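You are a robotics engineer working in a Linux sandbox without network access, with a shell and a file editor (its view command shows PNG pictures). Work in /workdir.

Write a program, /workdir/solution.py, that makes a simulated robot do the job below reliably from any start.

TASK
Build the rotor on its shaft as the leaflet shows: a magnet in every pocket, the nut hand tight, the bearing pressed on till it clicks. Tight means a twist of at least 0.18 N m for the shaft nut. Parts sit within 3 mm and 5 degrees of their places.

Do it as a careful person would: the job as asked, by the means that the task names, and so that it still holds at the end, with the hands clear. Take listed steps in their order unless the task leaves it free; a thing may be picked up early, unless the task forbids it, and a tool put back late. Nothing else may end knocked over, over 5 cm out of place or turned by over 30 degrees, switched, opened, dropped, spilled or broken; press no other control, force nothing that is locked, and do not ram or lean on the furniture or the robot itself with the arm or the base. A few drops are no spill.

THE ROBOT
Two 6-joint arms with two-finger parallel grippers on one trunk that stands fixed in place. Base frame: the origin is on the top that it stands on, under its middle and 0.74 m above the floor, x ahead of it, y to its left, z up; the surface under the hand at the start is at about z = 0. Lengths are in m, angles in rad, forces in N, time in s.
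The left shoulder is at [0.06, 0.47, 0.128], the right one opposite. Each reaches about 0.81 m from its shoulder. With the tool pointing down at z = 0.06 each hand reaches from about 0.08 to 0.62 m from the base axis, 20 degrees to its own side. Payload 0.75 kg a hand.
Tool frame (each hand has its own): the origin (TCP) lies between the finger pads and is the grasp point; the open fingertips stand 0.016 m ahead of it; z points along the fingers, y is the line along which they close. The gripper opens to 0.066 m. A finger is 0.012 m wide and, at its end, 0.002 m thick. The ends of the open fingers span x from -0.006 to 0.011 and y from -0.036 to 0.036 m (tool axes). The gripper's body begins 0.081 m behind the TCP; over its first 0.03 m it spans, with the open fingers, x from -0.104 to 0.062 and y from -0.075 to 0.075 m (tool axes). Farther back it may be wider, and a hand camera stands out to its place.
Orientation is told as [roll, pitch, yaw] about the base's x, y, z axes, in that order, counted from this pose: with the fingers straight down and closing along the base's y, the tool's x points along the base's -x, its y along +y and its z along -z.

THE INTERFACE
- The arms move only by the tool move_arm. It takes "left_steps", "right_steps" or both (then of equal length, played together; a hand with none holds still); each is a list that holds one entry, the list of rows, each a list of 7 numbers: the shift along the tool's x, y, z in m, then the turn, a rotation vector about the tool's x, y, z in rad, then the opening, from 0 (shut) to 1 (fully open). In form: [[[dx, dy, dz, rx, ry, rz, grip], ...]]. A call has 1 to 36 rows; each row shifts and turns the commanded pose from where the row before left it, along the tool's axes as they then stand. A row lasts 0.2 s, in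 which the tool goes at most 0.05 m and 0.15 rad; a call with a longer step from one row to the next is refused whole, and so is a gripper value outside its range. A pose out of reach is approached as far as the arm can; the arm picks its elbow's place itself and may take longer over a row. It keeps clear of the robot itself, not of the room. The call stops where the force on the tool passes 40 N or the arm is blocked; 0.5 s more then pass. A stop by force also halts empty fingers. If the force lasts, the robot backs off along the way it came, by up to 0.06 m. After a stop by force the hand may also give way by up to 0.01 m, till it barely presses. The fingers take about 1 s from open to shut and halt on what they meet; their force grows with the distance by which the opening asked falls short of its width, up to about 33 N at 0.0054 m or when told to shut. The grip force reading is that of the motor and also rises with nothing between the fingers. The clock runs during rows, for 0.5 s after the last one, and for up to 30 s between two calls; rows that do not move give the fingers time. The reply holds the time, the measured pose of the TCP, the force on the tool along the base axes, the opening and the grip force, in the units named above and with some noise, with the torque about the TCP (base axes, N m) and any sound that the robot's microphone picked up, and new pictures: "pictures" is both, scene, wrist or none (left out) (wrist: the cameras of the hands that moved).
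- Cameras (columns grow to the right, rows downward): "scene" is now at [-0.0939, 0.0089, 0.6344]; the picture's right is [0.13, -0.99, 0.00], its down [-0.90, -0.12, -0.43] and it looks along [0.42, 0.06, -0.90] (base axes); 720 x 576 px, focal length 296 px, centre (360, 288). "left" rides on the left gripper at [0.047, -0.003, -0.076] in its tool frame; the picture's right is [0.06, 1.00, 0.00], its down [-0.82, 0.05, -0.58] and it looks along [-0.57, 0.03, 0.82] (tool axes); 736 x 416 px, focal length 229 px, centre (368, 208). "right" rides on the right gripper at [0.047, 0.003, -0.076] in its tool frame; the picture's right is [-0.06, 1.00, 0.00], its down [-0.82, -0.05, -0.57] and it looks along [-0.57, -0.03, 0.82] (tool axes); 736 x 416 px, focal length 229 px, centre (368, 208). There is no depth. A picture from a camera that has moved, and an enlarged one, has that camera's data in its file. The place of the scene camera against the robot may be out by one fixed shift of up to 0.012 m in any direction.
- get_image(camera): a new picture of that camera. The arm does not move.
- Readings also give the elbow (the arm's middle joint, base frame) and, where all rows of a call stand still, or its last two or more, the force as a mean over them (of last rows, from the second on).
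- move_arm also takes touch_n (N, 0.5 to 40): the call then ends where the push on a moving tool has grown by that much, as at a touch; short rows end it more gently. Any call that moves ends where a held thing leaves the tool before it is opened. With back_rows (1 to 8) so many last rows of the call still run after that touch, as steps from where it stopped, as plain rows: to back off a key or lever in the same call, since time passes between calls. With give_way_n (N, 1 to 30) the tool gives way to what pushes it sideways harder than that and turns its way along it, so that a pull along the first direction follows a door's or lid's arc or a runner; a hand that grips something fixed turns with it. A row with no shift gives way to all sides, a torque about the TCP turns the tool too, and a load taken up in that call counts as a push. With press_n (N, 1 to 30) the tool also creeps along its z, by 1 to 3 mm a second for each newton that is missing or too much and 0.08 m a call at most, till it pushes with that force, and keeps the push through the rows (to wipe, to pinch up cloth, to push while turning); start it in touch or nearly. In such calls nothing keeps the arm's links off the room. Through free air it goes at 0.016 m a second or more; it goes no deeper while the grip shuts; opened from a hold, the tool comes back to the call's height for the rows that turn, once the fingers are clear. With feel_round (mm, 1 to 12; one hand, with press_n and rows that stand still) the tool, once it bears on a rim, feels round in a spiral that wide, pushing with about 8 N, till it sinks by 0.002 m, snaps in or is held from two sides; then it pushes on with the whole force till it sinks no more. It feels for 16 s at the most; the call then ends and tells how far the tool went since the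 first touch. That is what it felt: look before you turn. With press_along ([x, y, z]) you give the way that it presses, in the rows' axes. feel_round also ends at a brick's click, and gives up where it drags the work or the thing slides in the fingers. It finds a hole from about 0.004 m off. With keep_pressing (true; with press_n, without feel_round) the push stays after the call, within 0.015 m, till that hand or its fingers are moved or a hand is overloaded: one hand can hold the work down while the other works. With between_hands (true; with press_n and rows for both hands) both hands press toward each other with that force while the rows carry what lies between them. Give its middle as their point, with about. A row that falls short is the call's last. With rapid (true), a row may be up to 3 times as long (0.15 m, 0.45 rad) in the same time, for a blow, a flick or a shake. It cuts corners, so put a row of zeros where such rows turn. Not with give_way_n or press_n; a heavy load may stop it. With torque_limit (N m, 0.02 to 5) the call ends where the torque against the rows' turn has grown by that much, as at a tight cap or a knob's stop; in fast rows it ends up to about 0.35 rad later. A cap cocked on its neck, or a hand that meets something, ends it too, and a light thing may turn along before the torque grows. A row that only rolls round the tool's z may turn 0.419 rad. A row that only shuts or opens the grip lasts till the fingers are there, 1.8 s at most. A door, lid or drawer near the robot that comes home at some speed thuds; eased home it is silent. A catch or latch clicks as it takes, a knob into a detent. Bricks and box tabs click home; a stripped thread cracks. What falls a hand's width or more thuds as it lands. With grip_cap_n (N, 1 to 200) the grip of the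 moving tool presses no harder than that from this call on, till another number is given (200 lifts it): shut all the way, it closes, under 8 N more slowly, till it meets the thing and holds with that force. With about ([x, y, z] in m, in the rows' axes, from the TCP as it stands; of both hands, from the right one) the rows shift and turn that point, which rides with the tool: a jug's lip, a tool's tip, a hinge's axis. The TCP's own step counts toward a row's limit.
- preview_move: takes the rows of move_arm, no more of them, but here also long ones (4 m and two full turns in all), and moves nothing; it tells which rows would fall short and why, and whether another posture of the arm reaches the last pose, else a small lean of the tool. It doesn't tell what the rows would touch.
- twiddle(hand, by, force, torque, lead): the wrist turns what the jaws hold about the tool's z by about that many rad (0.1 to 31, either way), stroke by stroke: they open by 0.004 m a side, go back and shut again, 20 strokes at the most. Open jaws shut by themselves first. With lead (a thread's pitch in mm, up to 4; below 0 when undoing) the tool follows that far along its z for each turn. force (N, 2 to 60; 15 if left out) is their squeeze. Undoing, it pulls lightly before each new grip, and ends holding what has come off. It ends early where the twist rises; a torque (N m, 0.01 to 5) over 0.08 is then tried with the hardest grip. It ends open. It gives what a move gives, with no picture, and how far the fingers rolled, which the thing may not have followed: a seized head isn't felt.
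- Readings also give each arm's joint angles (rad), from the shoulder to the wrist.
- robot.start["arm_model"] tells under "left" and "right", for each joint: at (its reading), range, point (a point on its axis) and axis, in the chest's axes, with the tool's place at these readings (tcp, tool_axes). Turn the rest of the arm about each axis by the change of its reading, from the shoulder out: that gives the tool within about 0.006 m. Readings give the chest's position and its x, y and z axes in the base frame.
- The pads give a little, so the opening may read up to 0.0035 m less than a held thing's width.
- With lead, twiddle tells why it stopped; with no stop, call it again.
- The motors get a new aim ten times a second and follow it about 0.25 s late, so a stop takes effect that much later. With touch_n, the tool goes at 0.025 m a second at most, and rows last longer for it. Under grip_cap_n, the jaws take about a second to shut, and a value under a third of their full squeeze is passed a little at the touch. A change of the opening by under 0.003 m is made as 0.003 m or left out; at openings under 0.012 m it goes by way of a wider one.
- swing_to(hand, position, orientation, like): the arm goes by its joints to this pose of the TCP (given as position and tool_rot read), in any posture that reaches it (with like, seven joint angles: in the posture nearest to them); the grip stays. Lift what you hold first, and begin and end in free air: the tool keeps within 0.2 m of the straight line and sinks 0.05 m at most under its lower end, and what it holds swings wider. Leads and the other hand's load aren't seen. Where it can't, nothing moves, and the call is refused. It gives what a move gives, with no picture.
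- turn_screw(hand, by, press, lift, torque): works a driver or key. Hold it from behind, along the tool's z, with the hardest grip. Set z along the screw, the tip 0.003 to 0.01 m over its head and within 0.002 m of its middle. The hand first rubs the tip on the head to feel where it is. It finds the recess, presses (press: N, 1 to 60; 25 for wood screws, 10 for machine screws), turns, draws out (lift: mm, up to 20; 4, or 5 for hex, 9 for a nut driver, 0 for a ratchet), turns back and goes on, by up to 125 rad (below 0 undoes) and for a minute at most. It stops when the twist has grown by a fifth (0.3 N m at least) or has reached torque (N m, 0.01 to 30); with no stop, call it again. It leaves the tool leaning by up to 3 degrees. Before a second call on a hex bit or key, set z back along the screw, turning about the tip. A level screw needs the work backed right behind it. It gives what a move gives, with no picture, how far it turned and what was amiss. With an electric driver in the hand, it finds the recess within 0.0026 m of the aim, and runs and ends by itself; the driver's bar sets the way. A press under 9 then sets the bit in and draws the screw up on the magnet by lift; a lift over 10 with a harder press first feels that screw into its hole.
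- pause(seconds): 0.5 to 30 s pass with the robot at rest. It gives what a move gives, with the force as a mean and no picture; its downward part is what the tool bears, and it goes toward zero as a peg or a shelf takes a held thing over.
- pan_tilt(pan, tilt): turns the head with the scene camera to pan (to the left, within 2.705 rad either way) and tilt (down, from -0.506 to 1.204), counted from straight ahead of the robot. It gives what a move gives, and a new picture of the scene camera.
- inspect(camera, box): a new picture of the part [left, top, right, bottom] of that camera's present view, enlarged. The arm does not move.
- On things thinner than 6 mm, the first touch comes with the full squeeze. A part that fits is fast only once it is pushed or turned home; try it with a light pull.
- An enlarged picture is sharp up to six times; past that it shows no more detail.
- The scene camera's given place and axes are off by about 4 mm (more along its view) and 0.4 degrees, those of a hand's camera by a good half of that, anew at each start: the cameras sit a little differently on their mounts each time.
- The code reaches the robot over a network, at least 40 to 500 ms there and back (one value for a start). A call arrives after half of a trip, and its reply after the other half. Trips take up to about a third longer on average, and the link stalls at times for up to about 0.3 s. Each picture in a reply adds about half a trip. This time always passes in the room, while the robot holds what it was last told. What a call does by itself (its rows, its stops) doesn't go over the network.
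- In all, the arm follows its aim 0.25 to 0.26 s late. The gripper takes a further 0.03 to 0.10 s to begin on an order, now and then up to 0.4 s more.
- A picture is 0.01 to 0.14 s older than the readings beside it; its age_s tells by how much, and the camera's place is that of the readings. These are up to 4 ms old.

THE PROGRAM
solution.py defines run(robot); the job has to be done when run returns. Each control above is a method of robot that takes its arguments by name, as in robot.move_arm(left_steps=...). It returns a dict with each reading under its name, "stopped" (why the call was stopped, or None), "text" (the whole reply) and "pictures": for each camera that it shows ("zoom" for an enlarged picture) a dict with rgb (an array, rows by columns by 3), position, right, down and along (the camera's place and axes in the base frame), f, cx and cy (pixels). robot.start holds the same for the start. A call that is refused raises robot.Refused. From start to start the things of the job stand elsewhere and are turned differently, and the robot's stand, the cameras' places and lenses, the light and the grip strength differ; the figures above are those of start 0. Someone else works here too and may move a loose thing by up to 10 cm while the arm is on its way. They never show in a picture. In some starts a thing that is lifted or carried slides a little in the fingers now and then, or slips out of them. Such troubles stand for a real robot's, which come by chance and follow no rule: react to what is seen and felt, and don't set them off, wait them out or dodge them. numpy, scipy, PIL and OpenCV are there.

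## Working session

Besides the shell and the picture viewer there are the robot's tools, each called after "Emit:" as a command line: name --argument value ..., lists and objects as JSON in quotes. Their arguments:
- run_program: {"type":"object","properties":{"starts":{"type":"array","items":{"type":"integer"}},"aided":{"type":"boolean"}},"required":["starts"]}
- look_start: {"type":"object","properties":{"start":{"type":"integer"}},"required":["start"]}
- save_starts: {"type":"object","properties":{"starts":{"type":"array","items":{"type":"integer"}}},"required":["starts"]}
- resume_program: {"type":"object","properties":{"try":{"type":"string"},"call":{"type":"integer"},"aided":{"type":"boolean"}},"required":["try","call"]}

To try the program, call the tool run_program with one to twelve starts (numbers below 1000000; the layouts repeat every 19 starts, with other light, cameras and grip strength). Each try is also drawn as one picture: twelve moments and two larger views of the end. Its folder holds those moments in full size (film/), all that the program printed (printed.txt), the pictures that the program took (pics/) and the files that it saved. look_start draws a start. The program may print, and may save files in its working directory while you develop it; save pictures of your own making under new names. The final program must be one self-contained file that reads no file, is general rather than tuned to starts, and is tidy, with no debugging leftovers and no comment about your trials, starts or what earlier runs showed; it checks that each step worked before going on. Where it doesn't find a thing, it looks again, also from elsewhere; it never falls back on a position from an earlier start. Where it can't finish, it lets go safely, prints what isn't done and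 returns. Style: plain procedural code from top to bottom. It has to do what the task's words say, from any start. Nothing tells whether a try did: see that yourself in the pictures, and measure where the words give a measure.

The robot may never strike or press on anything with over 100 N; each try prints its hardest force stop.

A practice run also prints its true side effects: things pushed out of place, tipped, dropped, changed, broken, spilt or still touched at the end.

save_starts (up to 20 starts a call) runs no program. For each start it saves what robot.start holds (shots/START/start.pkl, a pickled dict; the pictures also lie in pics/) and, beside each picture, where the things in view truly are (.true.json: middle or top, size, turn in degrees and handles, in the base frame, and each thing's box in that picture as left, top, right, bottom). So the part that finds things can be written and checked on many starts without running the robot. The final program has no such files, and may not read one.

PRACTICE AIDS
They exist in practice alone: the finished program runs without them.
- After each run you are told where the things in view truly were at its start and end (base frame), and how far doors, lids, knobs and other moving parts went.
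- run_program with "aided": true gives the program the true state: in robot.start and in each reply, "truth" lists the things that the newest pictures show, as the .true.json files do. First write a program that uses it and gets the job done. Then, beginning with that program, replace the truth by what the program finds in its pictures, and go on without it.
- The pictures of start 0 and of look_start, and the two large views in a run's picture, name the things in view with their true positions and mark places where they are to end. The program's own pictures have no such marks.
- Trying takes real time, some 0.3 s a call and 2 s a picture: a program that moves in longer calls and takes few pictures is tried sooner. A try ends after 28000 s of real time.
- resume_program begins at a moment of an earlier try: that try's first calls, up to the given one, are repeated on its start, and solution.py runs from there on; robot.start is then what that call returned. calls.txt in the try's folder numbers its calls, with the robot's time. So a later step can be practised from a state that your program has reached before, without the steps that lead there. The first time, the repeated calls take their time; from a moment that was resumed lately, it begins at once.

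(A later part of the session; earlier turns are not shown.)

```bash
cd /workdir; ls dev tmp | head -120; wc -l dev/p*.py; cat dev/build.sh
```

```text
dev:
build.sh
dbg.py
debug.py
exp.sh
lg.sh
lib.py
looks.py
old
p1_geom.py
p2_models.py
p3_vision.py
p4_arm.py
p5_look.py
p6_plan.py
p7_handle.py
p8_mount.py
p9_a_astray.py
p9_z_run.py
rl.sh
show.py
sub.py
sum.sh

tmp:
C.npy
a.png
a.py
a0.py
a0.txt
a1.py
b.png
ba.py
ba1.py
ba2.py
ba3.py
ba4.py
ba5.py
bearing.png
cache
cam.py
cams.pkl
collect.py
disc.png
drop.py
e1.py
e2.py
ev.py
feat.pkl
feat.py
fleft.png
fright.png
kin.py
m.png
m2.png
mont.py
nut.png
o0.txt
o1.txt
o16.txt
o2.txt
o3.txt
ov.py
ov0.png
ov12.png
ov18.png
ov6.png
prof.py
res0.pkl
res1.pkl
res_a0.pkl
res_a1.pkl
sc.py
sc2.py
stack.png
sw_0.pkl
sw_16.pkl
sw_3.pkl
t1.py
t10.py
t11.py
t12.py
t13.py
t14.py
t15.py
t16.py
t17.py
t18.py
t19.py
t2.py
t20.py
t21.py
t22.py
t23.py
t24.py
t25.py
t26.py
t27.py
t28.py
t29.py
t3.py
t4.py
t5.py
t6.py
t7.py
t8.py
t9.py
vw.py
  106 dev/p1_geom.py
  168 dev/p2_models.py
  219 dev/p3_vision.py
  256 dev/p4_arm.py
  151 dev/p5_look.py
  194 dev/p6_plan.py
  145 dev/p7_handle.py
  247 dev/p8_mount.py
  198 dev/p9_a_astray.py
  123 dev/p9_z_run.py
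 1807 total
#!/bin/bash
# usage: build.sh            debug build
#        build.sh clean      final build
#        build.sh RUN CALL   debug build that resumes from a checkpoint
cd /workdir
if [ "$1" = clean ]; then cat dev/p[1-9]_*.py | grep -v '  #D$' > solution.py
else
  cat dev/p[1-9]_*.py dev/debug.py > solution.py
  [ -n "$1" ] && echo "RESUME = '/workdir/runs/$1/ck_$2.pkl'" >> solution.py
fi
python3 -m py_compile solution.py
```

```bash
cd /workdir; cat dev/p1_geom.py dev/p2_models.py dev/p3_vision.py
```

```text
"""Builds the rotor: disc, stack, six magnets, disc, nut, bearing."""
from contextlib import suppress
from itertools import permutations, product
from types import SimpleNamespace

import cv2
import numpy as np
from scipy.optimize import least_squares
from scipy.spatial import ConvexHull
from scipy.spatial.transform import Rotation


class Trouble(Exception):
    """Something that keeps the job from being finished."""


class Slipped(Exception):
    """The part has left the fingers."""


# ---------------------------------------------------------------- geometry
# A pose is a 4 x 4 matrix. A part's frame has its origin in the middle of its underside.

MM = 0.001
DEG = np.pi / 180
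UP = np.array([0.0, 0.0, 1.0])
FINGERS_DOWN = np.diag([-1.0, 1.0, -1.0])
FULL_GAP = 0.066
TIPS = 0.0163  # from the TCP on to the fingertips
WRIST = 0.2  # from the TCP back to the wrist
STRETCH = 0.6  # the farthest that the wrist goes from the shoulder
CRUISE = 0.175  # the TCP's height on the way, clear of the shaft with any part in the hand


def rot(vector):
    return Rotation.from_rotvec(vector).as_matrix()


def rotvec(matrix):
    return Rotation.from_matrix(matrix[:3, :3]).as_rotvec()


def rz(angle):
    c, s = np.cos(angle), np.sin(angle)
    return np.array([[c, -s, 0], [s, c, 0], [0, 0, 1.0]])


def pose(position=(0, 0, 0), axes=np.eye(3)):
    T = np.eye(4)
    T[:3, :3], T[:3, 3] = axes, position
    return T


def inv(T):
    return pose(-T[:3, :3].T @ T[:3, 3], T[:3, :3].T)


def apply(T, points):
    return np.asarray(points) @ T[:3, :3].T + T[:3, 3]


def shifted(T, shift):
    return pose(T[:3, 3] + shift, T[:3, :3])


def nudged(T, change):
    """The pose shifted by change[:3] and turned about its own origin by change[3:]."""
    return pose(T[:3, 3] + change[:3], rot(change[3:]) @ T[:3, :3])


def difference(A, B):
    """The change that nudges B onto A."""
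    return np.r_[A[:3, 3] - B[:3, 3], rotvec(A[:3, :3] @ B[:3, :3].T)]


def heading(T):
    return np.arctan2(T[1, 0] - T[0, 1], T[0, 0] + T[1, 1])


def lean(T):
    return np.arccos(np.clip(T[2, 2], -1, 1))


def wrap(angle, period=2 * np.pi):
    return (angle + period / 2) % period - period / 2


def norm(vectors):
    return np.linalg.norm(vectors, axis=-1)


def unit(vectors):
    return vectors / np.maximum(norm(vectors), 1e-12)[..., None]


def grid(half, step, heights=(0.0,)):
    """Shifts that fill a level square."""
    line = np.arange(-round(half / step), round(half / step) + 1) * step
    return np.stack(np.meshgrid(line, line, heights), -1).reshape(-1, 3)


# The part of the table that is searched, in square cells.
CELL = 0.16
CELLS = np.array([(x, y, 0) for x in np.arange(-0.04, 0.5, CELL) for y in np.arange(-0.4, 0.41, CELL)])


# ---------------------------------------------------------------- outlines of the parts (sizes in mm)
# An outline has a row for each sample of an edge: its point, its tangent, the side from which it
# is seen, and the colour that grows outward across it (zero where any contrast will do).

ANY = np.zeros(3)
DARK = np.array([0.58, 0.58, 0.58])
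YELLOW = np.array([-0.6, -0.2, 0.8])
RED = np.array([-0.8, 0.6, 0.2])


def level_edge(points, tangents, z, seen, colour):
    count = len(points)
    tangents = np.c_[tangents, np.zeros(count)]
    outward = np.cross(tangents, UP)
    side = {"top": np.tile(UP, (count, 1)), "near": outward, "far": -outward}[seen]
    return np.c_[points * MM, np.full(count, z * MM), tangents, side, np.tile(colour, (count, 1))]


def ring(radius, z, count, seen="top", colour=ANY, at=(0, 0), arc=(0, 360)):
    a = (arc[0] + (np.arange(count) + 0.5) / count * (arc[1] - arc[0])) * DEG
    return level_edge(radius * np.c_[np.cos(a), np.sin(a)] + at, np.c_[-np.sin(a), np.cos(a)], z, seen, colour)


def chain(corners, z, step, seen="top", colour=ANY):
    """Straight level edges from corner to corner, counterclockwise."""
    edges = []
    for a, b in zip(np.array(corners[:-1], float), np.array(corners[1:], float)):
        along = np.linspace(0, 1, max(2, round(norm(b - a) / step)) + 2)[1:-1, None]
        edges.append(level_edge(a + along * (b - a), np.tile(unit(b - a), (len(along), 1)), z, seen, colour))
    return np.vstack(edges)


def rectangle(hx, hy, z, step, seen="top", colour=ANY, at=(0, 0)):
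    return chain(np.array([(hx, -hy), (hx, hy), (-hx, hy), (-hx, -hy), (hx, -hy)]) + at, z, step, seen, colour)


def hexagon(radius, z, step, seen="top", colour=ANY):
    a = np.arange(7) * 60 * DEG
    return chain(radius * np.c_[np.cos(a), np.sin(a)], z, step, seen, colour)


def segment(a, b, count, side, colour=ANY):
    a, b = np.array(a) * MM, np.array(b) * MM
    along = np.linspace(0, 1, count + 2)[1:-1, None]
    return np.c_[a + along * (b - a), np.tile(np.r_[unit(b - a), side, colour], (count, 1))]


def placed(T, edges):
    R = T[:3, :3]
    return np.c_[apply(T, edges[:, :3]), edges[:, 3:6] @ R.T, edges[:, 6:9] @ R.T, edges[:, 9:]]


def repeated(edges, count):
    return np.vstack([placed(pose(axes=rz(2 * np.pi * k / count)), edges) for k in range(count)])


def box_edges(half, step):
    """The edges of a standing box, each of them once for either of its faces."""
    edges, axes = [], np.diag(half)
    for (face, across, along), side, end in product(permutations(axes), (1, -1), (1, -1)):
        middle = side * face + end * across + axes[2]
        edges.append(segment(middle - along, middle + along, round(2 * norm(along) / step), side * unit(face)))
    return np.vstack(edges)


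def cylinder(radius, z0, z1, corners=24):
    """Corner points of a solid."""
    return np.vstack([ring(radius, z, corners, arc=(-180 / corners, 360 - 180 / corners))[:, :3] for z in (z0, z1)])


def cuboid(xs, ys, zs):
    return np.stack(np.meshgrid(xs, ys, zs), -1).reshape(-1, 3) * MM


# The key and all keyways point along their part's x.
STAND_BASE = np.vstack([
    rectangle(54.4, 54.4, 11.7, 9, "far"), rectangle(55, 55, 0, 9, "near"),
    repeated(np.vstack([ring(4.35, 15.2, 14, "far", DARK, (43, 43)), ring(4.35, 12, 14, "near", DARK, (43, 43))]), 4),
    ring(23.9, 12, 36, "near", DARK), ring(23.9, 23.6, 36, "far", DARK)])
STAND_TIP = np.vstack([ring(5.02, 120.5, 24), ring(3.9, 122.1, 16, "near"), ring(6.04, 109.3, 20, "near")])
STAND = np.vstack([STAND_BASE, ring(13, 43.2, 24), STAND_TIP])
STAND_SOLIDS = [(23.5, 12, 24), (17, 26, 33), (13, 34, 43), (9, 44, 98), (6.5, 99, 109), (5.5, 110, 122)]

TRAY = np.vstack([rectangle(42, 72, 13, 9, "far", YELLOW), rectangle(42, 72, 3, 9, "near", YELLOW)])
TRAY_PLATE = cuboid((-44, 44), (-90, 90), (0, 3))
PEG_FOOT = cuboid((-28, 28), (-16, 16), (0, 3))
TRAY_SLOTS = [pose((x * MM, y * MM, 4 * MM)) for y in (50, 0, -50) for x in (-28, 28)]

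DISC_RIM = np.vstack([ring(27, 5.4, 60, "far", YELLOW), ring(27, 0.6, 60, "near", YELLOW)])
DISC_NOTCH = [(8, -2.9), (10.95, -2.9), (10.95, 2.9), (8, 2.9)]
DISC_HOLE = np.vstack([edges for z, seen in ((5.45, "near"), (0.26, "far"))
                       for edges in (chain(DISC_NOTCH, z, 0.5, seen, -YELLOW), ring(8.33, z, 30, seen, -YELLOW, arc=(25, 335)))])
DISC_KEYWAY = np.vstack([DISC_HOLE[DISC_HOLE[:, 0] > 8 * MM], chain([(8.3, -2.95), (11.3, -2.95), (11.3, 2.95), (8.3, 2.95)], 5.6, 0.7)])

STACK_POCKETS = placed(pose(axes=rz(30 * DEG)), repeated(rectangle(2.73, 8.76, 32, 2.2, "top", DARK, (20.74, 0)), 6))
STACK_KEYWAY = chain([(8, -2.62), (10.75, -2.62), (10.75, 2.62), (8, 2.62)], 32, 0.9, "top", DARK)
STACK = np.vstack([ring(27, 32, 48), ring(27, 0, 36, "near"), STACK_POCKETS, ring(8.18, 32, 20, "top", DARK, arc=(25, 335))])

NUT = np.vstack([hexagon(13.86, 8.25, 1.6, "far", DARK), hexagon(13.86, 0.75, 1.6, "near", DARK), ring(8.25, 8.25, 30)])
NUT_TOP = hexagon(13, 9, 1.6, "near", DARK)
NUT_CROWN = np.vstack([hexagon(13.86, 8.25, 1.6, "far", DARK), NUT_TOP])

BEARING = np.vstack([ring(16, 9.2, 36, "far"), ring(12.93, 10, 48, "top", RED), ring(9.17, 10, 36, "top", -RED)])

MAGNET_END = rectangle(2.5, 8.5, 31.5, 1)
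MAGNET_HEAD = np.vstack([
    MAGNET_END, repeated(segment((2, -8, 32), (2, 8, 32), 14, (1, 0, 0)), 2),
    *(repeated(segment((2.1, y, 13), (2.1, y, 31.5), 10, (1, 0, 0)), 2) for y in (8.5, -8.5))])
MAGNET_BOX = box_edges((2.5, 8.5, 16), 1.2)
POCKETS = [pose(axes=rz((30 + 60 * k) * DEG)) @ pose((20.74 * MM, 0, 0)) for k in range(6)]


def finger_edges(gap):
    """The fingertips' outline as the hand's camera sees it, in the tool's frame."""
    edges = []
    for side in (1, -1):
        y = side * gap / 2 / MM
        corners = [(14.53, y + side * 14.6, -13.7), (8.48, y + side * 1.25, 16.3), (8.48, y, 16.3), (-1.42, y, 16.3), (-8.17, y, -23.7)]
        for k in (0, 2, 3):
            a, b = corners[k:k + 2][::side]
            edges.append(segment(a, b, 14, (0, 0, -1), DARK))
    return np.vstack(edges)


def finger_solids(gap):
    """Corner points of each finger, in the tool's frame."""
    sections = [((-1.7, 8.7), 2, 16.5), ((-8.5, 15), 15.5, -14), ((-20, 27), 27, -50), ((-24, 26), 27, -68)]
    return [np.vstack([cuboid(xs, side * (gap / 2 / MM + np.array([0, thick])), [z]) for xs, thick, z in sections])
            for side in (1, -1)]


def kind(name, outline, period, solid, width=0, tips=0, pad=3.5, detail=np.zeros((0, 12))):
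    """period: the turn after which the outline repeats (degrees, 0 if round). width: across the grip.
    tips: the fingertips' height over the underside. pad: the part's place along the tool's x.
    detail: more edges, for a close look."""
    return SimpleNamespace(name=name, outline=outline, period=period, solid=solid, radius=norm(solid[:, :2]).max(),
                           height=solid[:, 2].max(), width=width * MM, tips=tips * MM, pad=pad * MM, detail=detail)


A_STAND = kind("stand", STAND_BASE, 90, cuboid((-55, 55), (-55, 55), (0, 12)))
A_TRAY = kind("tray", TRAY, 180, cuboid((-42, 42), (-72, 72), (0, 13.5)))
A_DISC = kind("disc", DISC_RIM, 0, cylinder(27, 0, 6), 54, 0, detail=DISC_HOLE)
A_STACK = kind("stack", STACK, 60, cylinder(27, 0, 32), 54, 12, detail=STACK_KEYWAY)
A_MAGNET = kind("magnet", MAGNET_HEAD, 180, cuboid((-2.5, 2.5), (-8.5, 8.5), (0, 32)), 17, 14)
A_NUT = kind("nut", NUT, 60, cylinder(13.86, 0, 9, 6), 24, 1.5, pad=0, detail=NUT_TOP)
A_BEARING = kind("bearing", BEARING, 0, cylinder(16, 0, 10), 32, 1.5)
LOOSE = (A_DISC, A_STACK, A_MAGNET, A_NUT, A_BEARING)
ANY_WAY = {  # outlines that hold however the part lies, and whatever it lies on
    "disc": np.vstack([DISC_RIM, DISC_HOLE[norm(DISC_HOLE[:, :2]) < 8.4 * MM]]) * np.repeat((1, 0), (9, 3)),
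    "stack": np.vstack([ring(27, 32, 48), ring(27, 31.8, 48, "near"), ring(27, 0, 48, "near"), ring(8.18, 32, 20)]),
    "magnet": MAGNET_BOX,
    "nut": np.vstack([NUT, NUT_TOP]) * np.repeat((1, 0), (9, 3)),
    "bearing": np.vstack([BEARING, ring(16, 0.8, 36, "near")])}
KEYWAYS = {"disc": DISC_KEYWAY, "stack": STACK_KEYWAY}

# Heights over the table.
PEG = 14 * MM
COLLAR = 43.7 * MM
STACK_FOOT = COLLAR + A_DISC.height
STACK_TOP = STACK_FOOT + A_STACK.height
NUT_SEAT = STACK_TOP + A_DISC.height
THREAD_START = 97 * MM
BEARING_SEAT = 98.5 * MM
BEARING_CATCH = 100.3 * MM  # where the bearing rests before it is pressed
SHAFT_TIP = 122 * MM
PITCH = 1.5 * MM


# ---------------------------------------------------------------- finding outlines in pictures


def camera_pose(picture):
    axes = np.c_[picture["right"], picture["down"], picture["along"]]
    return pose(picture["position"], Rotation.from_matrix(axes).as_matrix())


def make_view(picture, camera):
    """A picture with its camera's pose. Square roots of the colours even out dark and light."""
    image = cv2.GaussianBlur(np.sqrt(picture["rgb"].astype(np.float32) * 255), (0, 0), 0.8)
    return SimpleNamespace(image=image, camera=camera, f=picture["f"], hidden=np.zeros(image.shape[:2], np.uint8),
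                           centre=np.array([picture["cx"], picture["cy"]]) - 0.5)


def to_pixels(view, points):
    """Pixels of points that are given in the camera's frame."""
    return points[..., :2] / np.maximum(points[..., 2:], 0.004) * view.f + view.centre


def project(view, points):
    return to_pixels(view, apply(inv(view.camera), points))


def sample(image, pixels):
    pixels = pixels.astype(np.float32)
    return cv2.remap(image, pixels[..., 0], pixels[..., 1], cv2.INTER_LINEAR, borderMode=cv2.BORDER_REPLICATE)


def hide(view, points, margin=2):
    """Marks what a convex solid covers in the view."""
    hull = cv2.convexHull(np.round(project(view, points)).astype(np.int32))
    cv2.fillConvexPoly(view.hidden, hull, 1)
    cv2.polylines(view.hidden, [hull], True, 1, 2 * margin + 1)


def unshaded(view, T, edges, solids):
    """The samples that the part's own upright cylinders (radius, foot, top) leave in sight."""
    P = edges[:, :3] / MM
    ray = apply(inv(T), view.camera[:3, 3]) / MM - P
    keep = np.ones(len(P), bool)
    for radius, foot, top in solids:
        nearest = -np.sum(P[:, :2] * ray[:, :2], 1) / np.sum(ray[:, :2] ** 2, 1)
        along = np.clip(nearest, (foot - P[:, 2]) / ray[:, 2], (top - P[:, 2]) / ray[:, 2])
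        keep &= (P[:, 2] > foot + 0.3) | (norm(P[:, :2] + along[:, None] * ray[:, :2]) > radius)
    return edges[keep]


def facing_samples(view, T, edges):
    """Of the samples that face the camera: point in the camera's frame, pixel, outward normal, colour."""
    E = placed(inv(view.camera) @ T, edges)
    E = E[(np.sum(E[:, 6:9] * unit(E[:, :3]), 1) < -0.04) & (E[:, 2] > 0.02)]
    pixels = to_pixels(view, E[:, :3])
    tangent = unit(to_pixels(view, E[:, :3] + 1e-4 * E[:, 3:6]) - pixels)
    return E[:, :3], pixels, np.c_[-tangent[:, 1], tangent[:, 0]], E[:, 9:]


def in_sight(view, pixels):
    size = np.array(view.hidden.shape[::-1])
    u, v = np.clip(np.round(pixels), 0, size - 1).astype(int).T
    return np.all((pixels > 3) & (pixels < size - 4), 1) & (view.hidden[v, u] == 0)


def nearest_edges(view, pixels, normals, colours, reach, spread):
    """How far along each normal the likeliest edge lies (px), and its contrast (0 for none)."""
    steps = np.arange(-np.ceil(reach) - 1, np.ceil(reach) + 1.1, 0.5)
    across = pixels[:, None] + steps[:, None] * normals[:, None]
    tangents = np.c_[normals[:, 1], -normals[:, 0]][:, None]
    profile = np.mean([sample(view.image, across + k * spread * tangents) for k in (-1, -0.5, 0, 0.5, 1)], 0)
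    slope = profile[:, 2:] - profile[:, :-2]
    slope = np.where(colours.any(1)[:, None], np.einsum("nkc,nc->nk", slope, colours), norm(slope))
    before, here, after, steps = slope[:, :-2], slope[:, 1:-1], slope[:, 2:], steps[2:-2]
    peak = (here >= before) & (here > after) & (here > 2)
    merit = peak * np.sqrt(np.abs(here)) * np.exp(-(steps / reach) ** 2)
    best = np.arange(len(pixels)), merit.argmax(1)
    bend = np.minimum(before[best] - 2 * here[best] + after[best], -1e-6)
    offset = steps[best[1]] + np.clip(0.25 * (before[best] - after[best]) / bend, -0.5, 0.5)
    return offset, here[best] * peak[best]


def measure(view, T, edges, reach):
    """For the samples in sight: offset to the picture's edge (m), its contrast, how the offset
    changes with a nudge of the pose, and the size of a pixel there."""
    points, pixels, normals, colours = facing_samples(view, T, edges)
    seen = in_sight(view, pixels)
    if seen.sum() < 3:
        return np.zeros(0), np.zeros(0), np.zeros((0, 6)), MM
    points, pixels, normals, colours = points[seen], pixels[seen], normals[seen], colours[seen]
    pixel = np.median(points[:, 2]) / view.f
    offset, contrast = nearest_edges(view, pixels, normals, colours, max(reach / pixel, 1.8), np.clip(0.5 * MM / pixel, 1, 4))
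    way = np.c_[normals, -np.sum(normals * points[:, :2], 1) / points[:, 2]] * (view.f * pixel / points[:, 2:])
    way = way @ view.camera[:3, :3].T
    return offset * pixel, contrast, np.c_[way, np.cross(apply(view.camera, points) - T[:3, 3], way)], pixel


def support(view, T, edges):
    """The share of the samples in sight that lie on an edge of the picture, and their number."""
    offset, contrast, _, pixel = measure(view, T, edges, 0.7 * MM)
    good = (contrast > 2.8) & (np.abs(offset) < max(0.35 * MM, pixel))
    return (good.mean() if len(good) else 0.0), len(good)


def closeness(view, T, edges):
    """Like the support, but finer: 1 where all samples lie exactly on clear edges."""
    offset, contrast, _, _ = measure(view, T, edges, 0.5 * MM)
    return np.sum(np.minimum(contrast / 8, 1) * np.exp(-(offset / (0.3 * MM)) ** 2)) / max(len(offset), 1)


def certainty(view, T, edges):
    """Like the closeness, but high only if the edges on every side are there, and most of them in sight."""
    _, pixels, normals, _ = facing_samples(view, T, edges)
    offset, contrast, _, _ = measure(view, T, edges, 0.5 * MM)
    if len(offset) < 10:
        return 0.0
    seen = in_sight(view, pixels)
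    outward = (normals * np.sign(np.sum(normals * (pixels - pixels.mean(0)), 1))[:, None])[seen]
    alike = np.exp(12 * (outward @ outward.T - 1))
    good = alike @ (np.minimum(contrast / 8, 1) * np.exp(-(offset / (0.35 * MM)) ** 2)) / alike.sum(1)
    return np.exp(np.average(np.log(good + 0.02), weights=1 / alike.sum(1))) * min(1, 1.5 * seen.mean())


def fit(views, T, edges, doubt, reaches=(2.5, 1.6, 1.0, 0.6, 0.5)):
    """Refines a part's pose in one view or a list of them. doubt: how far it may be off, for
    the shift along (mm) and the turn about (degrees) the base's axes. reaches: in mm."""
    expected, firmness = T, np.diag(1 / (np.array(doubt) * np.repeat([MM, DEG], 3)) ** 2)
    for reach in reaches:
        measures = [measure(view, T, edges, reach * MM) for view in np.atleast_1d(views)]
        offset, contrast, J = (np.concatenate([entry[k] for entry in measures]) for k in range(3))
        scatter = max(0.25 * reach * MM, 0.6 * max(entry[3] for entry in measures))
        away, change = difference(T, expected), np.zeros(6)
        for _ in range(6):
            weight = np.minimum(contrast / 8, 1) / (scatter ** 2 + (offset - J @ change) ** 2) / 3
            change = np.linalg.solve(J.T @ (weight[:, None] * J) + firmness, J.T @ (weight * offset) - firmness @ away)
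        T = nudged(T, change)
    return T


def edge_maps(view, scale, colours):
    """For each colour and each of 16 directions, how clearly such an edge runs through each pixel."""
    image = cv2.resize(view.image, None, fx=scale, fy=scale, interpolation=cv2.INTER_AREA)
    gx, gy = (cv2.Sobel(image, cv2.CV_32F, *order) / 8 for order in ((1, 0), (0, 1)))
    hidden = cv2.resize(view.hidden, image.shape[1::-1], interpolation=cv2.INTER_NEAREST) > 0
    maps = np.zeros((len(colours), 16) + image.shape[:2], np.float32)
    for k in range(16):
        c, s = float(np.cos(k * np.pi / 8)), float(np.sin(k * np.pi / 8))
        across, along = c * gx + s * gy, c * gy - s * gx
        for i, colour in enumerate(colours.astype(np.float32)):
            slope = across @ colour - np.abs(along @ colour) if colour.any() else norm(across) - norm(along)
            clarity = np.where(hidden, 0, np.maximum(slope, 0) / (np.abs(slope) + 4)).astype(np.float32)
            maps[i, k] = cv2.blur(cv2.dilate(clarity, np.ones((3, 3))), (3, 3))
    maps[:, :, hidden] = 0.2
    maps[..., [0, -1], :] = maps[..., [0, -1]] = 0.1
    return maps


def merits_of(view, poses, edges, shifts, pixel):
    """How well the outline lies on the picture's edges, for each pose with each shift."""
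    camera = inv(view.camera)
    depth = np.median(apply(camera, [T[:3, 3] for T in poses])[:, 2])
    scale = min(1.0, max(depth, 0.08) / view.f / pixel)
    colours = np.unique(edges[:, 9:], axis=0)
    maps = edge_maps(view, scale, colours)
    height, width = maps.shape[2:]
    steps = np.float32(camera[:3, :3] @ shifts.T)
    f, cx, cy = np.float32(np.r_[view.f, view.centre + 0.5] * scale)
    merits = np.zeros((len(poses), len(shifts)), np.float32)
    for merit, T in zip(merits, poses):
        points, _, normals, wanted = facing_samples(view, T, edges)
        ways = np.round(np.arctan2(normals[:, 1], normals[:, 0]) * 8 / np.pi).astype(int) % 16
        layers = np.int32(norm(wanted[:, None] - colours).argmin(1) * 16 + ways)[:, None]
        x, y, z = np.float32(points.T[:, :, None]) + steps[:, None]
        zoom = f / np.maximum(z, 0.004)
        u, v = np.int32(np.clip(x * zoom + cx, 0, width - 1)), np.int32(np.clip(y * zoom + cy, 0, height - 1))
        merit += maps.take((layers * height + v) * width + u).sum(0) / max(len(points), 1)
    return merits


def best_places(views, poses, edges, shifts, pixel, count=1, apart=0.02):
    """Tries each pose with each shift in one view or a list of them, at a coarseness of pixel (m).
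    Gives the best results that lie apart from each other."""
    merits = sum(merits_of(view, poses, edges, shifts, pixel) for view in np.atleast_1d(views)) + 1
    places, found = np.array([T[:3, 3] for T in poses]), []
    while len(found) < count and merits.any():
        i, k = np.unravel_index(merits.argmax(), merits.shape)
        found.append(shifted(poses[i], shifts[k]))
        merits[norm(places[:, None] + shifts - found[-1][:3, 3]) < apart] = 0
    return found


def turned(T, angles):
    """The pose turned about its own z by each of the angles (degrees)."""
    return [T @ pose(axes=rz(a * DEG)) for a in angles]


def thinned(edges, count):
    return edges[::max(1, len(edges) // count)]


def locate(view, part, centres, half, pixel, count):
    """Looks for a part that lies level within half of any of the centres.
    Gives (support, pose) for so many of its likeliest places, best first."""
    turns = np.linspace(0, part.period, int(part.period * DEG * part.radius / (2.5 * pixel)) + 1, endpoint=False)
    poses = [T for centre in centres for T in turned(pose(centre), turns)]
    apart = 1.2 * part.radius if len(centres) > 1 else 0.0025
    found = []
    for T in best_places(view, poses, thinned(part.outline, 110), grid(half, pixel), pixel, count, apart):
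        edges = unshaded(view, T, part.outline, STAND_SOLIDS if part is A_STAND else [])
        T = fit(view, T, edges, (5, 5, 2, 0.3, 0.3, 10), np.maximum(np.array([2, 1.5, 1, 0.6, 0.4]) * pixel / MM, 0.5))
        share, seen = support(view, T, edges)
        found.append((share * min(1, 2 * seen / max(1, len(facing_samples(view, T, edges)[0]))), T))
    return sorted(found, key=lambda entry: -entry[0])


def closest_fit(view, poses, edges, shifts, doubt):
    """Of all these poses with all these small shifts, the one that fits best once it is refined."""
    starts = best_places(view, poses, thinned(edges, 110), shifts, 0.0006, 10, 0.0021)
    return max((fit(view, T, edges, doubt, (1.3, 0.9, 0.6, 0.5, 0.4)) for T in starts), key=lambda T: closeness(view, T, edges))
```

```bash
cd /workdir; cat dev/p4_arm.py dev/p5_look.py
```

```text
# ---------------------------------------------------------------- the arms
# The motors' readings are off by an angle at each joint. "Read" poses are in the robot's terms,
# all others are true ones. Each joint trails its command, by a lag that is learnt for either way.

FRICTION = np.array([3, 10, 5, 3, 4, 4]) * 1e-3
LOADED = np.array([8, 45, 45, 30, 20, 15]) * 1e-3  # the most that a load adds to the lag
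FINEST = np.array([0.8, 3, 1.2, 1.5, 1.5, 4]) * 1e-3  # a joint isn't asked to turn by less
STIFFNESS = np.array([150, 200, 170, 60, 80, 7])  # N m for each rad of lag


def read_pose(reply, name):
    axes = Rotation.from_euler("xyz", reply[name + "_tool_rot"]).as_matrix() @ FINGERS_DOWN
    return pose(reply[name + "_position"], axes)


def make_arm(robot, name):
    model, chest = robot.start["arm_model"][name], np.array(robot.start["chest position"])
    used = [k for k, axis in enumerate(model["axis"]) if any(axis)]
    axes, points, at, limits = (np.array(model[key], float)[used] for key in ("axis", "point", "at", "range"))
    if axes[5] @ model["tool_axes"][2] < 0:  # the last joint is to count about the tool's z
        axes[5], at[5] = -axes[5], -at[5]
    home = pose(model["tcp"] + chest, Rotation.from_matrix(np.transpose(model["tool_axes"])).as_matrix())
    arm = SimpleNamespace(robot=robot, name=name, axes=unit(axes), points=points + chest, at=at, limits=limits, home=home,
                          offsets=np.zeros(6), shift=np.zeros(3), lag=np.array([-FRICTION, FRICTION]),
                          aim=read_pose(robot.start, name), opening=FULL_GAP, barred=[])
    arm.lens = robot.start["pictures"][name]
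    arm.mount = inv(arm.aim) @ camera_pose(arm.lens)
    take_readings(arm, robot.start)
    return arm


def forward(arm, joints):
    """The tool's pose at these joint angles, and how it is nudged by a turn of each joint."""
    T, axes, points = np.eye(4), [], []
    for axis, point, R in zip(arm.axes, arm.points, rot(arm.axes * (joints - arm.at)[:, None])):
        axes.append(T[:3, :3] @ axis)
        points.append(apply(T, point))
        T = T @ pose(point - R @ point, R)
    T = T @ arm.home
    return T, np.c_[np.cross(axes, T[:3, 3] - np.array(points)), axes].T


def bearing(arm, T):
    x, y, _ = apply(T, (0, 0, -WRIST)) - arm.points[1]
    return np.arctan2(y, x)


def roll(arm, T):
    """About the last joint's angle for this pose."""
    turn = heading(T @ inv(arm.home)) - bearing(arm, T) + bearing(arm, arm.home)
    return wrap(arm.at[5] - turn)


def inverse(arm, T):
    """The joint angles that bring the tool to this pose, or as near as they can."""
    joints = np.r_[arm.at[:5], roll(arm, T)]
    joints[0] += arm.axes[0, 2] * (bearing(arm, T) - bearing(arm, arm.home))
    for _ in range(20):
        here, J = forward(arm, joints)
        step = np.linalg.solve(J.T @ J + 1e-6 * np.eye(6), J.T @ difference(T, here))
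        joints += step * min(1, 0.4 / max(np.abs(step).max(), 1e-9))
        if np.abs(step).max() < 1e-5:
            break
    return wrap(joints)


def joints_for(arm, T):
    """What the joints read when the tool truly is at this pose."""
    return wrap(inverse(arm, shifted(T, -arm.shift)) - arm.offsets)


def true_pose(arm, joints):
    return shifted(forward(arm, joints + arm.offsets)[0], arm.shift)


def take_readings(arm, reply):
    arm.reply = reply
    arm.read = read_pose(reply, arm.name)
    arm.joints = inverse(arm, arm.read)
    arm.tool = true_pose(arm, arm.joints)
    arm.gap = reply[arm.name + "_finger_gap"]


def command(arm, aims, rest=2, **options):
    """Takes the commanded pose through the given read poses, a row for each, and then rests.
    Rows are rounded as the robot takes them, so that the commanded pose stays known."""
    steps = []
    for aim in aims:
        whole = inv(arm.aim) @ aim
        for left in range(int(max(norm(whole[:3, 3]) / 0.049, norm(rotvec(whole)) / 0.147)) + 1, 0, -1):
            whole = inv(arm.aim) @ aim
            steps.append(np.r_[np.round(whole[:3, 3] / left, 4), np.round(rotvec(whole) / left, 3)])
            arm.aim = arm.aim @ pose(steps[-1][:3], rot(steps[-1][3:]))
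    rows = [[*map(float, step), float(np.clip(arm.opening / FULL_GAP, 0, 1))] for step in steps + [np.zeros(6)] * rest]
    for k in range(0, len(rows), 36):
        reply = arm.robot.move_arm(**{arm.name + "_steps": [rows[k:k + 36]]}, **options)
        take_readings(arm, reply)
        if reply["stopped"]:
            arm.aim = arm.read
            if "left the tool" in reply["text"]:
                raise Slipped
            return False
        if "as far as the arm can" in reply["text"]:
            arm.aim = forward(arm, arm.joints + arm.lag.mean(0))[0]
            return False
    return True


def line(arm, A, B, stride):
    """Poses on the straight way from A to B. The tool turns the way that its last joint allows."""
    turn = wrap(bearing(arm, B) - bearing(arm, A)) - joints_for(arm, B)[5] + joints_for(arm, A)[5]
    tilt = rotvec(rz(-turn) @ B[:3, :3] @ A[:3, :3].T)
    shift = B[:3, 3] - A[:3, 3]
    count = int(max(norm(shift) / stride, (abs(turn) + norm(tilt)) / 0.125)) + 1
    return [pose(A[:3, 3] + s * shift, rz(s * turn) @ rot(s * tilt) @ A[:3, :3]) for s in np.arange(1, count + 1) / count]


def hand_pose(position, yaw):
    """The tool with its fingers straight down. At yaw 0 its camera is on the side of -x."""
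    return pose(position, rz(yaw) @ FINGERS_DOWN)


def drive(arm, path, rest=2, learn=True, **options):
    """Takes the joints through a path of readings, with each command ahead by the joint's lag."""
    aims, reached, sense = [], arm.joints, np.zeros(6)
    for joints in path:
        going = np.abs(joints - reached) > FINEST
        sense, reached = np.where(going, np.sign(joints - reached), sense), np.where(going, joints, reached)
        aims.append(forward(arm, joints + arm.lag.mean(0) + sense * np.diff(arm.lag, axis=0)[0] / 2)[0])
    done = command(arm, aims, rest, **options)
    if done and learn:
        short = np.clip(path[-1] - arm.joints, -0.03, 0.03)
        arm.lag += short * np.where(np.array([[-1], [1]]) == sense, 0.8, 0.3 * np.abs(sense))
        half = np.clip(np.diff(arm.lag, axis=0)[0] / 2, 0.3 * FRICTION, 2.5 * FRICTION)
        arm.lag = np.clip(arm.lag.mean(0), -LOADED, LOADED) + [-half, half]
    return done


def move(arm, T, stride=0.035, **options):
    return drive(arm, [joints_for(arm, P) for P in line(arm, arm.tool, T, stride)], **options)


def settle(arm, T, slack, tries=8):
    """Brings the tool to within slack of the pose: sideways (mm), in height (mm), in turn (degrees)."""
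    weights = 1 / (np.repeat(slack, (2, 1, 3)) * np.repeat([MM, DEG], 3))
    for _ in range(tries):
        miss = difference(T, arm.tool) * weights
        if max(norm(miss[:2]), abs(miss[2]), norm(miss[3:])) < 1:
            return True
        J = forward(arm, arm.joints + arm.offsets)[1] * weights[:, None]
        step = np.linalg.solve(J.T @ J + np.diag((0.025 / FINEST) ** 2), J.T @ miss)
        for _ in range(2):
            free = np.abs(step) > FINEST
            step = np.linalg.solve((J * free).T @ (J * free) + np.diag((0.025 / FINEST) ** 2), (J * free).T @ miss)
        drive(arm, [arm.joints + step])
    return False


def upward_force(arm):
    return arm.reply.get(arm.name + "_mean force", arm.reply[arm.name + "_wrist_force"])[2]


def glide(arm, T, slack):
    """On to the pose along its z in short steps, each of which corrects the one before.
    Tells whether the way was free."""
    rise = (arm.tool[:3, 3] - T[:3, 3]) @ -T[:3, 2]
    for left in np.linspace(rise, 0, max(1, round(rise / 0.0045)) + 1)[1:]:
        step, lag = shifted(T, -left * T[:3, 2]), arm.lag.copy()
        done = move(arm, step)
        state(arm, 'glide', step)  #D
        short = (step[:3, 3] - arm.tool[:3, 3]) @ T[:3, 2]
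        if short > 0.002 and upward_force(arm) > 12 or short > 0.005 and (upward_force(arm) > 7 or not done):
            arm.lag = lag
            return False
    if slack:
        settle(arm, T, (slack, 1.5, 0.8), 4)
    return True


def touch_down(arm, T, way, beyond):
    """Nears the pose along the way in short steps, till the tool bears on something or is that far beyond.
    Tells whether it bears."""
    move(arm, shifted(T, -0.012 * way), 0.005)
    settle(arm, shifted(T, -0.012 * way), (1.2, 2, 1), 4)
    free = min(upward_force(arm), 1)
    for depth in np.arange(-0.009, beyond, 0.003):
        step = shifted(T, depth * way)
        move(arm, step, 0.003, learn=False, rest=3)
        state(arm, 'touch', step)  #D
        if upward_force(arm) - free > (4 if depth > -0.004 else 8):
            return True
    return False


def push(arm, T, force):
    """Stays at the pose and bears down with that force."""
    joints = joints_for(arm, T)
    return drive(arm, [joints - force * forward(arm, joints + arm.offsets)[1][2] / STIFFNESS], rest=3, learn=False)


def relax(arm):
    drive(arm, [arm.joints], learn=False)


def spare_reach(arm, T):
    return STRETCH - norm(apply(T, (0, 0, -WRIST)) - arm.shift - arm.points[1])


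def within_reach(arm, T):
    """The pose, drawn toward the shoulder if need be."""
    while spare_reach(arm, T) < 0.005:
        T = shifted(T, rz(bearing(arm, T)) @ (-0.003, 0, 0))
    return T


def at_height(T, z):
    return shifted(T, (z - T[2, 3]) * UP)


def tilt(T):
    """How far the fingers are from pointing straight down."""
    return np.pi - lean(T)


def swing(arm, T):
    """To the pose by an even turn of all joints."""
    goal = joints_for(arm, T)
    count = int(np.abs(goal - arm.joints).max() / 0.07) + 2
    return drive(arm, list(np.linspace(arm.joints, goal, count)[1:]), rest=1)


def travel(arm, T):
    """Up, across and down to the pose. After a stop it tries again from higher up."""
    tilted = max(tilt(arm.tool), tilt(T)) > 12 * DEG
    for height in CRUISE + 0.035 * tilted + np.array([0, 0.025, 0.05]):
        start, end = (within_reach(arm, at_height(P, max(height, P[2, 3]))) for P in (arm.tool, T))
        if arm.tool[2, 3] < height - 0.01 and not move(arm, start, 0.02, rest=0, learn=False) and arm.reply["stopped"]:
            continue
        if not (swing(arm, end) if tilted else move(arm, end, rest=1)) and arm.reply["stopped"]:
            continue
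        if norm(end[:3, 3] - T[:3, 3]) < 0.001 or move(arm, T, 0.02) or not arm.reply["stopped"]:
            return
    raise Trouble("something is in the %s hand's way" % arm.name)


def park(arm):
    place = hand_pose((0.27, np.sign(arm.points[1, 1]) * 0.44, 0.22), 0)
    if norm(arm.tool[:3, 3] - place[:3, 3]) > 0.04:
        travel(arm, place)


def set_opening(arm, gap):
    arm.opening = gap
    command(arm, [], rest=3)


# ---------------------------------------------------------------- looking at the table


def scene_view(robot):
    """The table as one enlarged picture, put together from tiles."""
    whole = robot.get_image(camera="scene")["pictures"]["scene"]
    camera, size = camera_pose(whole), np.array(whole["rgb"].shape[1::-1])
    tile, pixels = size // 3, project(make_view(whole, camera), CELLS[:, None] + grid(CELL / 2, CELL / 2)).reshape(-1, 2)
    low, high = (np.clip(end, 0, size).astype(int) for end in (pixels.min(0) - 10, pixels.max(0)))
    rgb = cv2.resize(whole["rgb"], None, fx=3, fy=3, interpolation=cv2.INTER_CUBIC)
    for u in range(low[0], high[0], tile[0]):
        for v in range(low[1], high[1], tile[1]):
            corner = np.minimum((u, v), size - tile)
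            zoom = robot.inspect(camera="scene", box=[*map(int, corner), *map(int, corner + tile)])["pictures"]["zoom"]
            rgb[3 * corner[1]:3 * (corner + tile)[1], 3 * corner[0]:3 * (corner + tile)[0]] = cv2.resize(zoom["rgb"], tuple(3 * tile))
    return make_view(dict(rgb=rgb, f=3 * whole["f"], cx=3 * whole["cx"], cy=3 * whole["cy"]), camera)


def hide_sheets(view):
    """Hides the leaflet, whose drawings look like the parts, and other paper.
    Gives, for each sheet, the points of the table that it covers."""
    points = grid(0.7, 0.004) + (0.3, 0, 0)
    side = int(np.sqrt(len(points)))
    colours = sample(view.image, project(view, points).reshape(side, side, 2))
    against_table = colours / np.median(colours.reshape(-1, 3)[norm(points - (0.15, 0, 0)) < 0.25], 0)
    warmth = against_table[..., 0] / against_table[..., 2]
    white = (against_table[..., 0] > 1.12) & (warmth > 1.1) & (warmth < 1.3) | (colours.min(-1) > 240)
    white &= ((points[:, 0] > 0) & (points[:, 0] < 0.75) & (np.abs(points[:, 1]) < 0.6)).reshape(side, side)
    count, labels, stats, _ = cv2.connectedComponentsWithStats(white.astype(np.uint8))
    sheets = [points[labels.ravel() == k] for k in range(1, count) if stats[k, cv2.CC_STAT_AREA] > 500]
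    for sheet in sheets:
        hide(view, sheet)
    return sheets


def coloured_like(view, part, T):
    """Discs and tray are yellow, stack and stand are not. The small parts mirror what is around them."""
    corners = apply(T, part.solid)
    points = corners.mean(0) + (corners - corners.mean(0)) * np.linspace(0.55, 0.85, 6)[:, None, None]
    red, _, blue = sample(view.image, project(view, points)).T
    return part.radius < 0.02 or (np.median(red / blue) > 1.22) == (part is A_DISC or part is A_TRAY)


def find_in_scene(view, part, count=1, rest=0.0):
    """The places of so many parts of a kind that lie at the height rest, or of fewer if they aren't all seen."""
    pixel = np.clip(part.radius / 14, 1.8 * MM, 4 * MM)
    found = locate(view, part, CELLS + rest * UP, CELL / 2, pixel, count + 5)
    found = [T for share, T in found if share > 0.55 and coloured_like(view, part, T)][:count]
    for T in found:
        hide(view, apply(T, part.solid))
    return found


def hand_view(arm, centre=None, radius=None):
    """The hand camera's picture, or the enlarged part of it that shows a ball round the centre."""
    camera, lens = arm.tool @ arm.mount, arm.lens
    if centre is None:
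        picture = arm.robot.get_image(camera=arm.name)["pictures"][arm.name]
    else:
        size = np.array(lens["rgb"].shape[1::-1])
        point = apply(inv(camera), centre)
        middle = point[:2] / point[2] * lens["f"] + (lens["cx"], lens["cy"])
        half = size / size[1] * np.clip(1.2 * radius * lens["f"] / point[2], size[1] / 12, size[1] / 2.1)
        middle = np.clip(middle, half, size - half)
        picture = arm.robot.inspect(camera=arm.name, box=[*map(int, middle - half), *map(int, middle + half)])["pictures"]["zoom"]
    view = make_view(picture, camera)
    for solid in finger_solids(arm.gap):
        hide(view, apply(arm.tool, solid))
    return view


# ---------------------------------------------------------------- calibration


def measure_mount(arm):
    """Finds where the hand's camera truly sits, from its view of the fingers."""
    view = make_view(arm.robot.get_image(camera=arm.name)["pictures"][arm.name], arm.mount)
    edges = finger_edges(arm.gap)
    T = best_places(view, [pose()], edges, grid(0.009, 0.001, np.arange(-6, 7) * 0.002), 0.0008)[0]
    T = fit(view, T, edges, (5, 5, 5, 0.1, 0.1, 0.2), (2, 1.5, 1, 0.6, 0.5, 0.4))
    if support(view, T, edges)[0] < 0.8:
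        return False
    arm.mount = inv(T) @ arm.mount
    return True


def sight_stand(view, stand, doubt):
    """The stand's pose as this view has it, if it is within doubt (m) of where it is expected."""
    edges = unshaded(view, stand, STAND_BASE, STAND_SOLIDS)
    shifts = grid(doubt, 0.002, np.linspace(-0.7, 0.7, 9) * doubt)
    T = best_places(view, turned(stand, range(-12, 13, 3)), thinned(edges, 90), shifts, 0.002)[0]
    T = fit(view, T, edges, (10, 10, 10, 5, 5, 5), (5, 4, 3, 2, 1.5, 1))
    results = []
    for tilt in grid(9 * DEG, 3 * DEG):
        guess = nudged(T, np.r_[0, 0, 0, tilt])
        edges = unshaded(view, guess, STAND, STAND_SOLIDS)
        guess = fit(view, guess, edges, (10, 10, 10, 5, 5, 5), (4, 2.5, 1.5, 1, 0.6))
        results.append((*support(view, guess, edges), guess))
    share, seen, T = max(results, key=lambda entry: entry[0])
    return T if share > 0.72 and seen > 80 else None


def solve_offsets(arm, stand, sights):
    """Sets the joints' offsets so that all sights (joints, the stand in the tool's frame) agree."""
    def misses(x):
        arm.offsets, arm.shift = x[:6], x[6:]
        middle = pose((0, 0, 0.06))
        rows = [difference(true_pose(arm, joints) @ seen @ middle, stand @ middle) for joints, seen in sights]
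        return np.r_[np.ravel(np.array(rows) / np.repeat([0.4 * MM, 0.2 * DEG], 3)), x[:6] / (3 * DEG), x[6:] / (8 * MM, 8 * MM, 2 * MM)]

    misses(least_squares(misses, np.r_[arm.offsets, arm.shift], x_scale=0.01, loss="soft_l1").x)
    arm.tool = true_pose(arm, arm.joints)


def calibrate(arm, stand):
    """Looks at the stand from several sides to learn how the arm's readings are off. Gives the views."""
    towards_arm = arm.points[1, :2] - stand[:2, 3]
    beyond_reach = max(0, norm(towards_arm) - 0.55)
    sights, views, mounted = [], [], measure_mount(arm)
    for distance, height, side in [(0.06, 0.2, 0), (0.1, 0.17, 40), (0.11, 0.16, -20), (0.17, 0.11, 10), (0.09, 0.19, 20), (0.14, 0.14, -10)]:
        azimuth = np.arctan2(towards_arm[1], towards_arm[0]) - np.sign(towards_arm[1]) * side * DEG
        move(arm, hand_pose(stand[:3, 3] + rz(azimuth) @ (distance + beyond_reach, 0, height), azimuth + np.pi), rest=3)
        mounted = mounted or measure_mount(arm)
        view = hand_view(arm, stand[:3, 3] + 0.05 * UP, 0.08 if sights else 0.13)
        T = sight_stand(view, stand, 0.016 if sights else 0.05)
        if mounted and T is not None:
            sights.append((arm.joints, inv(arm.tool) @ T))
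            view.camera = stand @ inv(T) @ view.camera
            views.append(view)
            solve_offsets(arm, stand, sights)
        if len(sights) == 4:
            break
    if len(sights) < 2:
        raise Trouble("the %s hand's camera does not find the shaft's stand" % arm.name)
    return views


def face_key(stand, views):
    """The stand's pose, turned so that its x points to the key: the dark stripe on the shaft."""
    heights = np.linspace(55, 80, 12)
    shades = []
    for T in turned(stand, (0, 90, 180, 270)):
        seen = []
        for view in views:
            stripe, middle = (project(view, apply(T, cuboid([r], [0], heights))) for r in (8.6, 0))
            if unit(view.camera[:2, 3] - T[:2, 3]) @ T[:2, 0] > 0.15 and in_sight(view, stripe).all():
                seen.append(np.median(sample(view.image, stripe[None])) / np.percentile(sample(view.image, np.array([stripe, middle])), 90))
        shades.append(np.mean(seen) if seen else 0.8)
    return turned(stand, [90 * np.argmin(shades)])[0]
```

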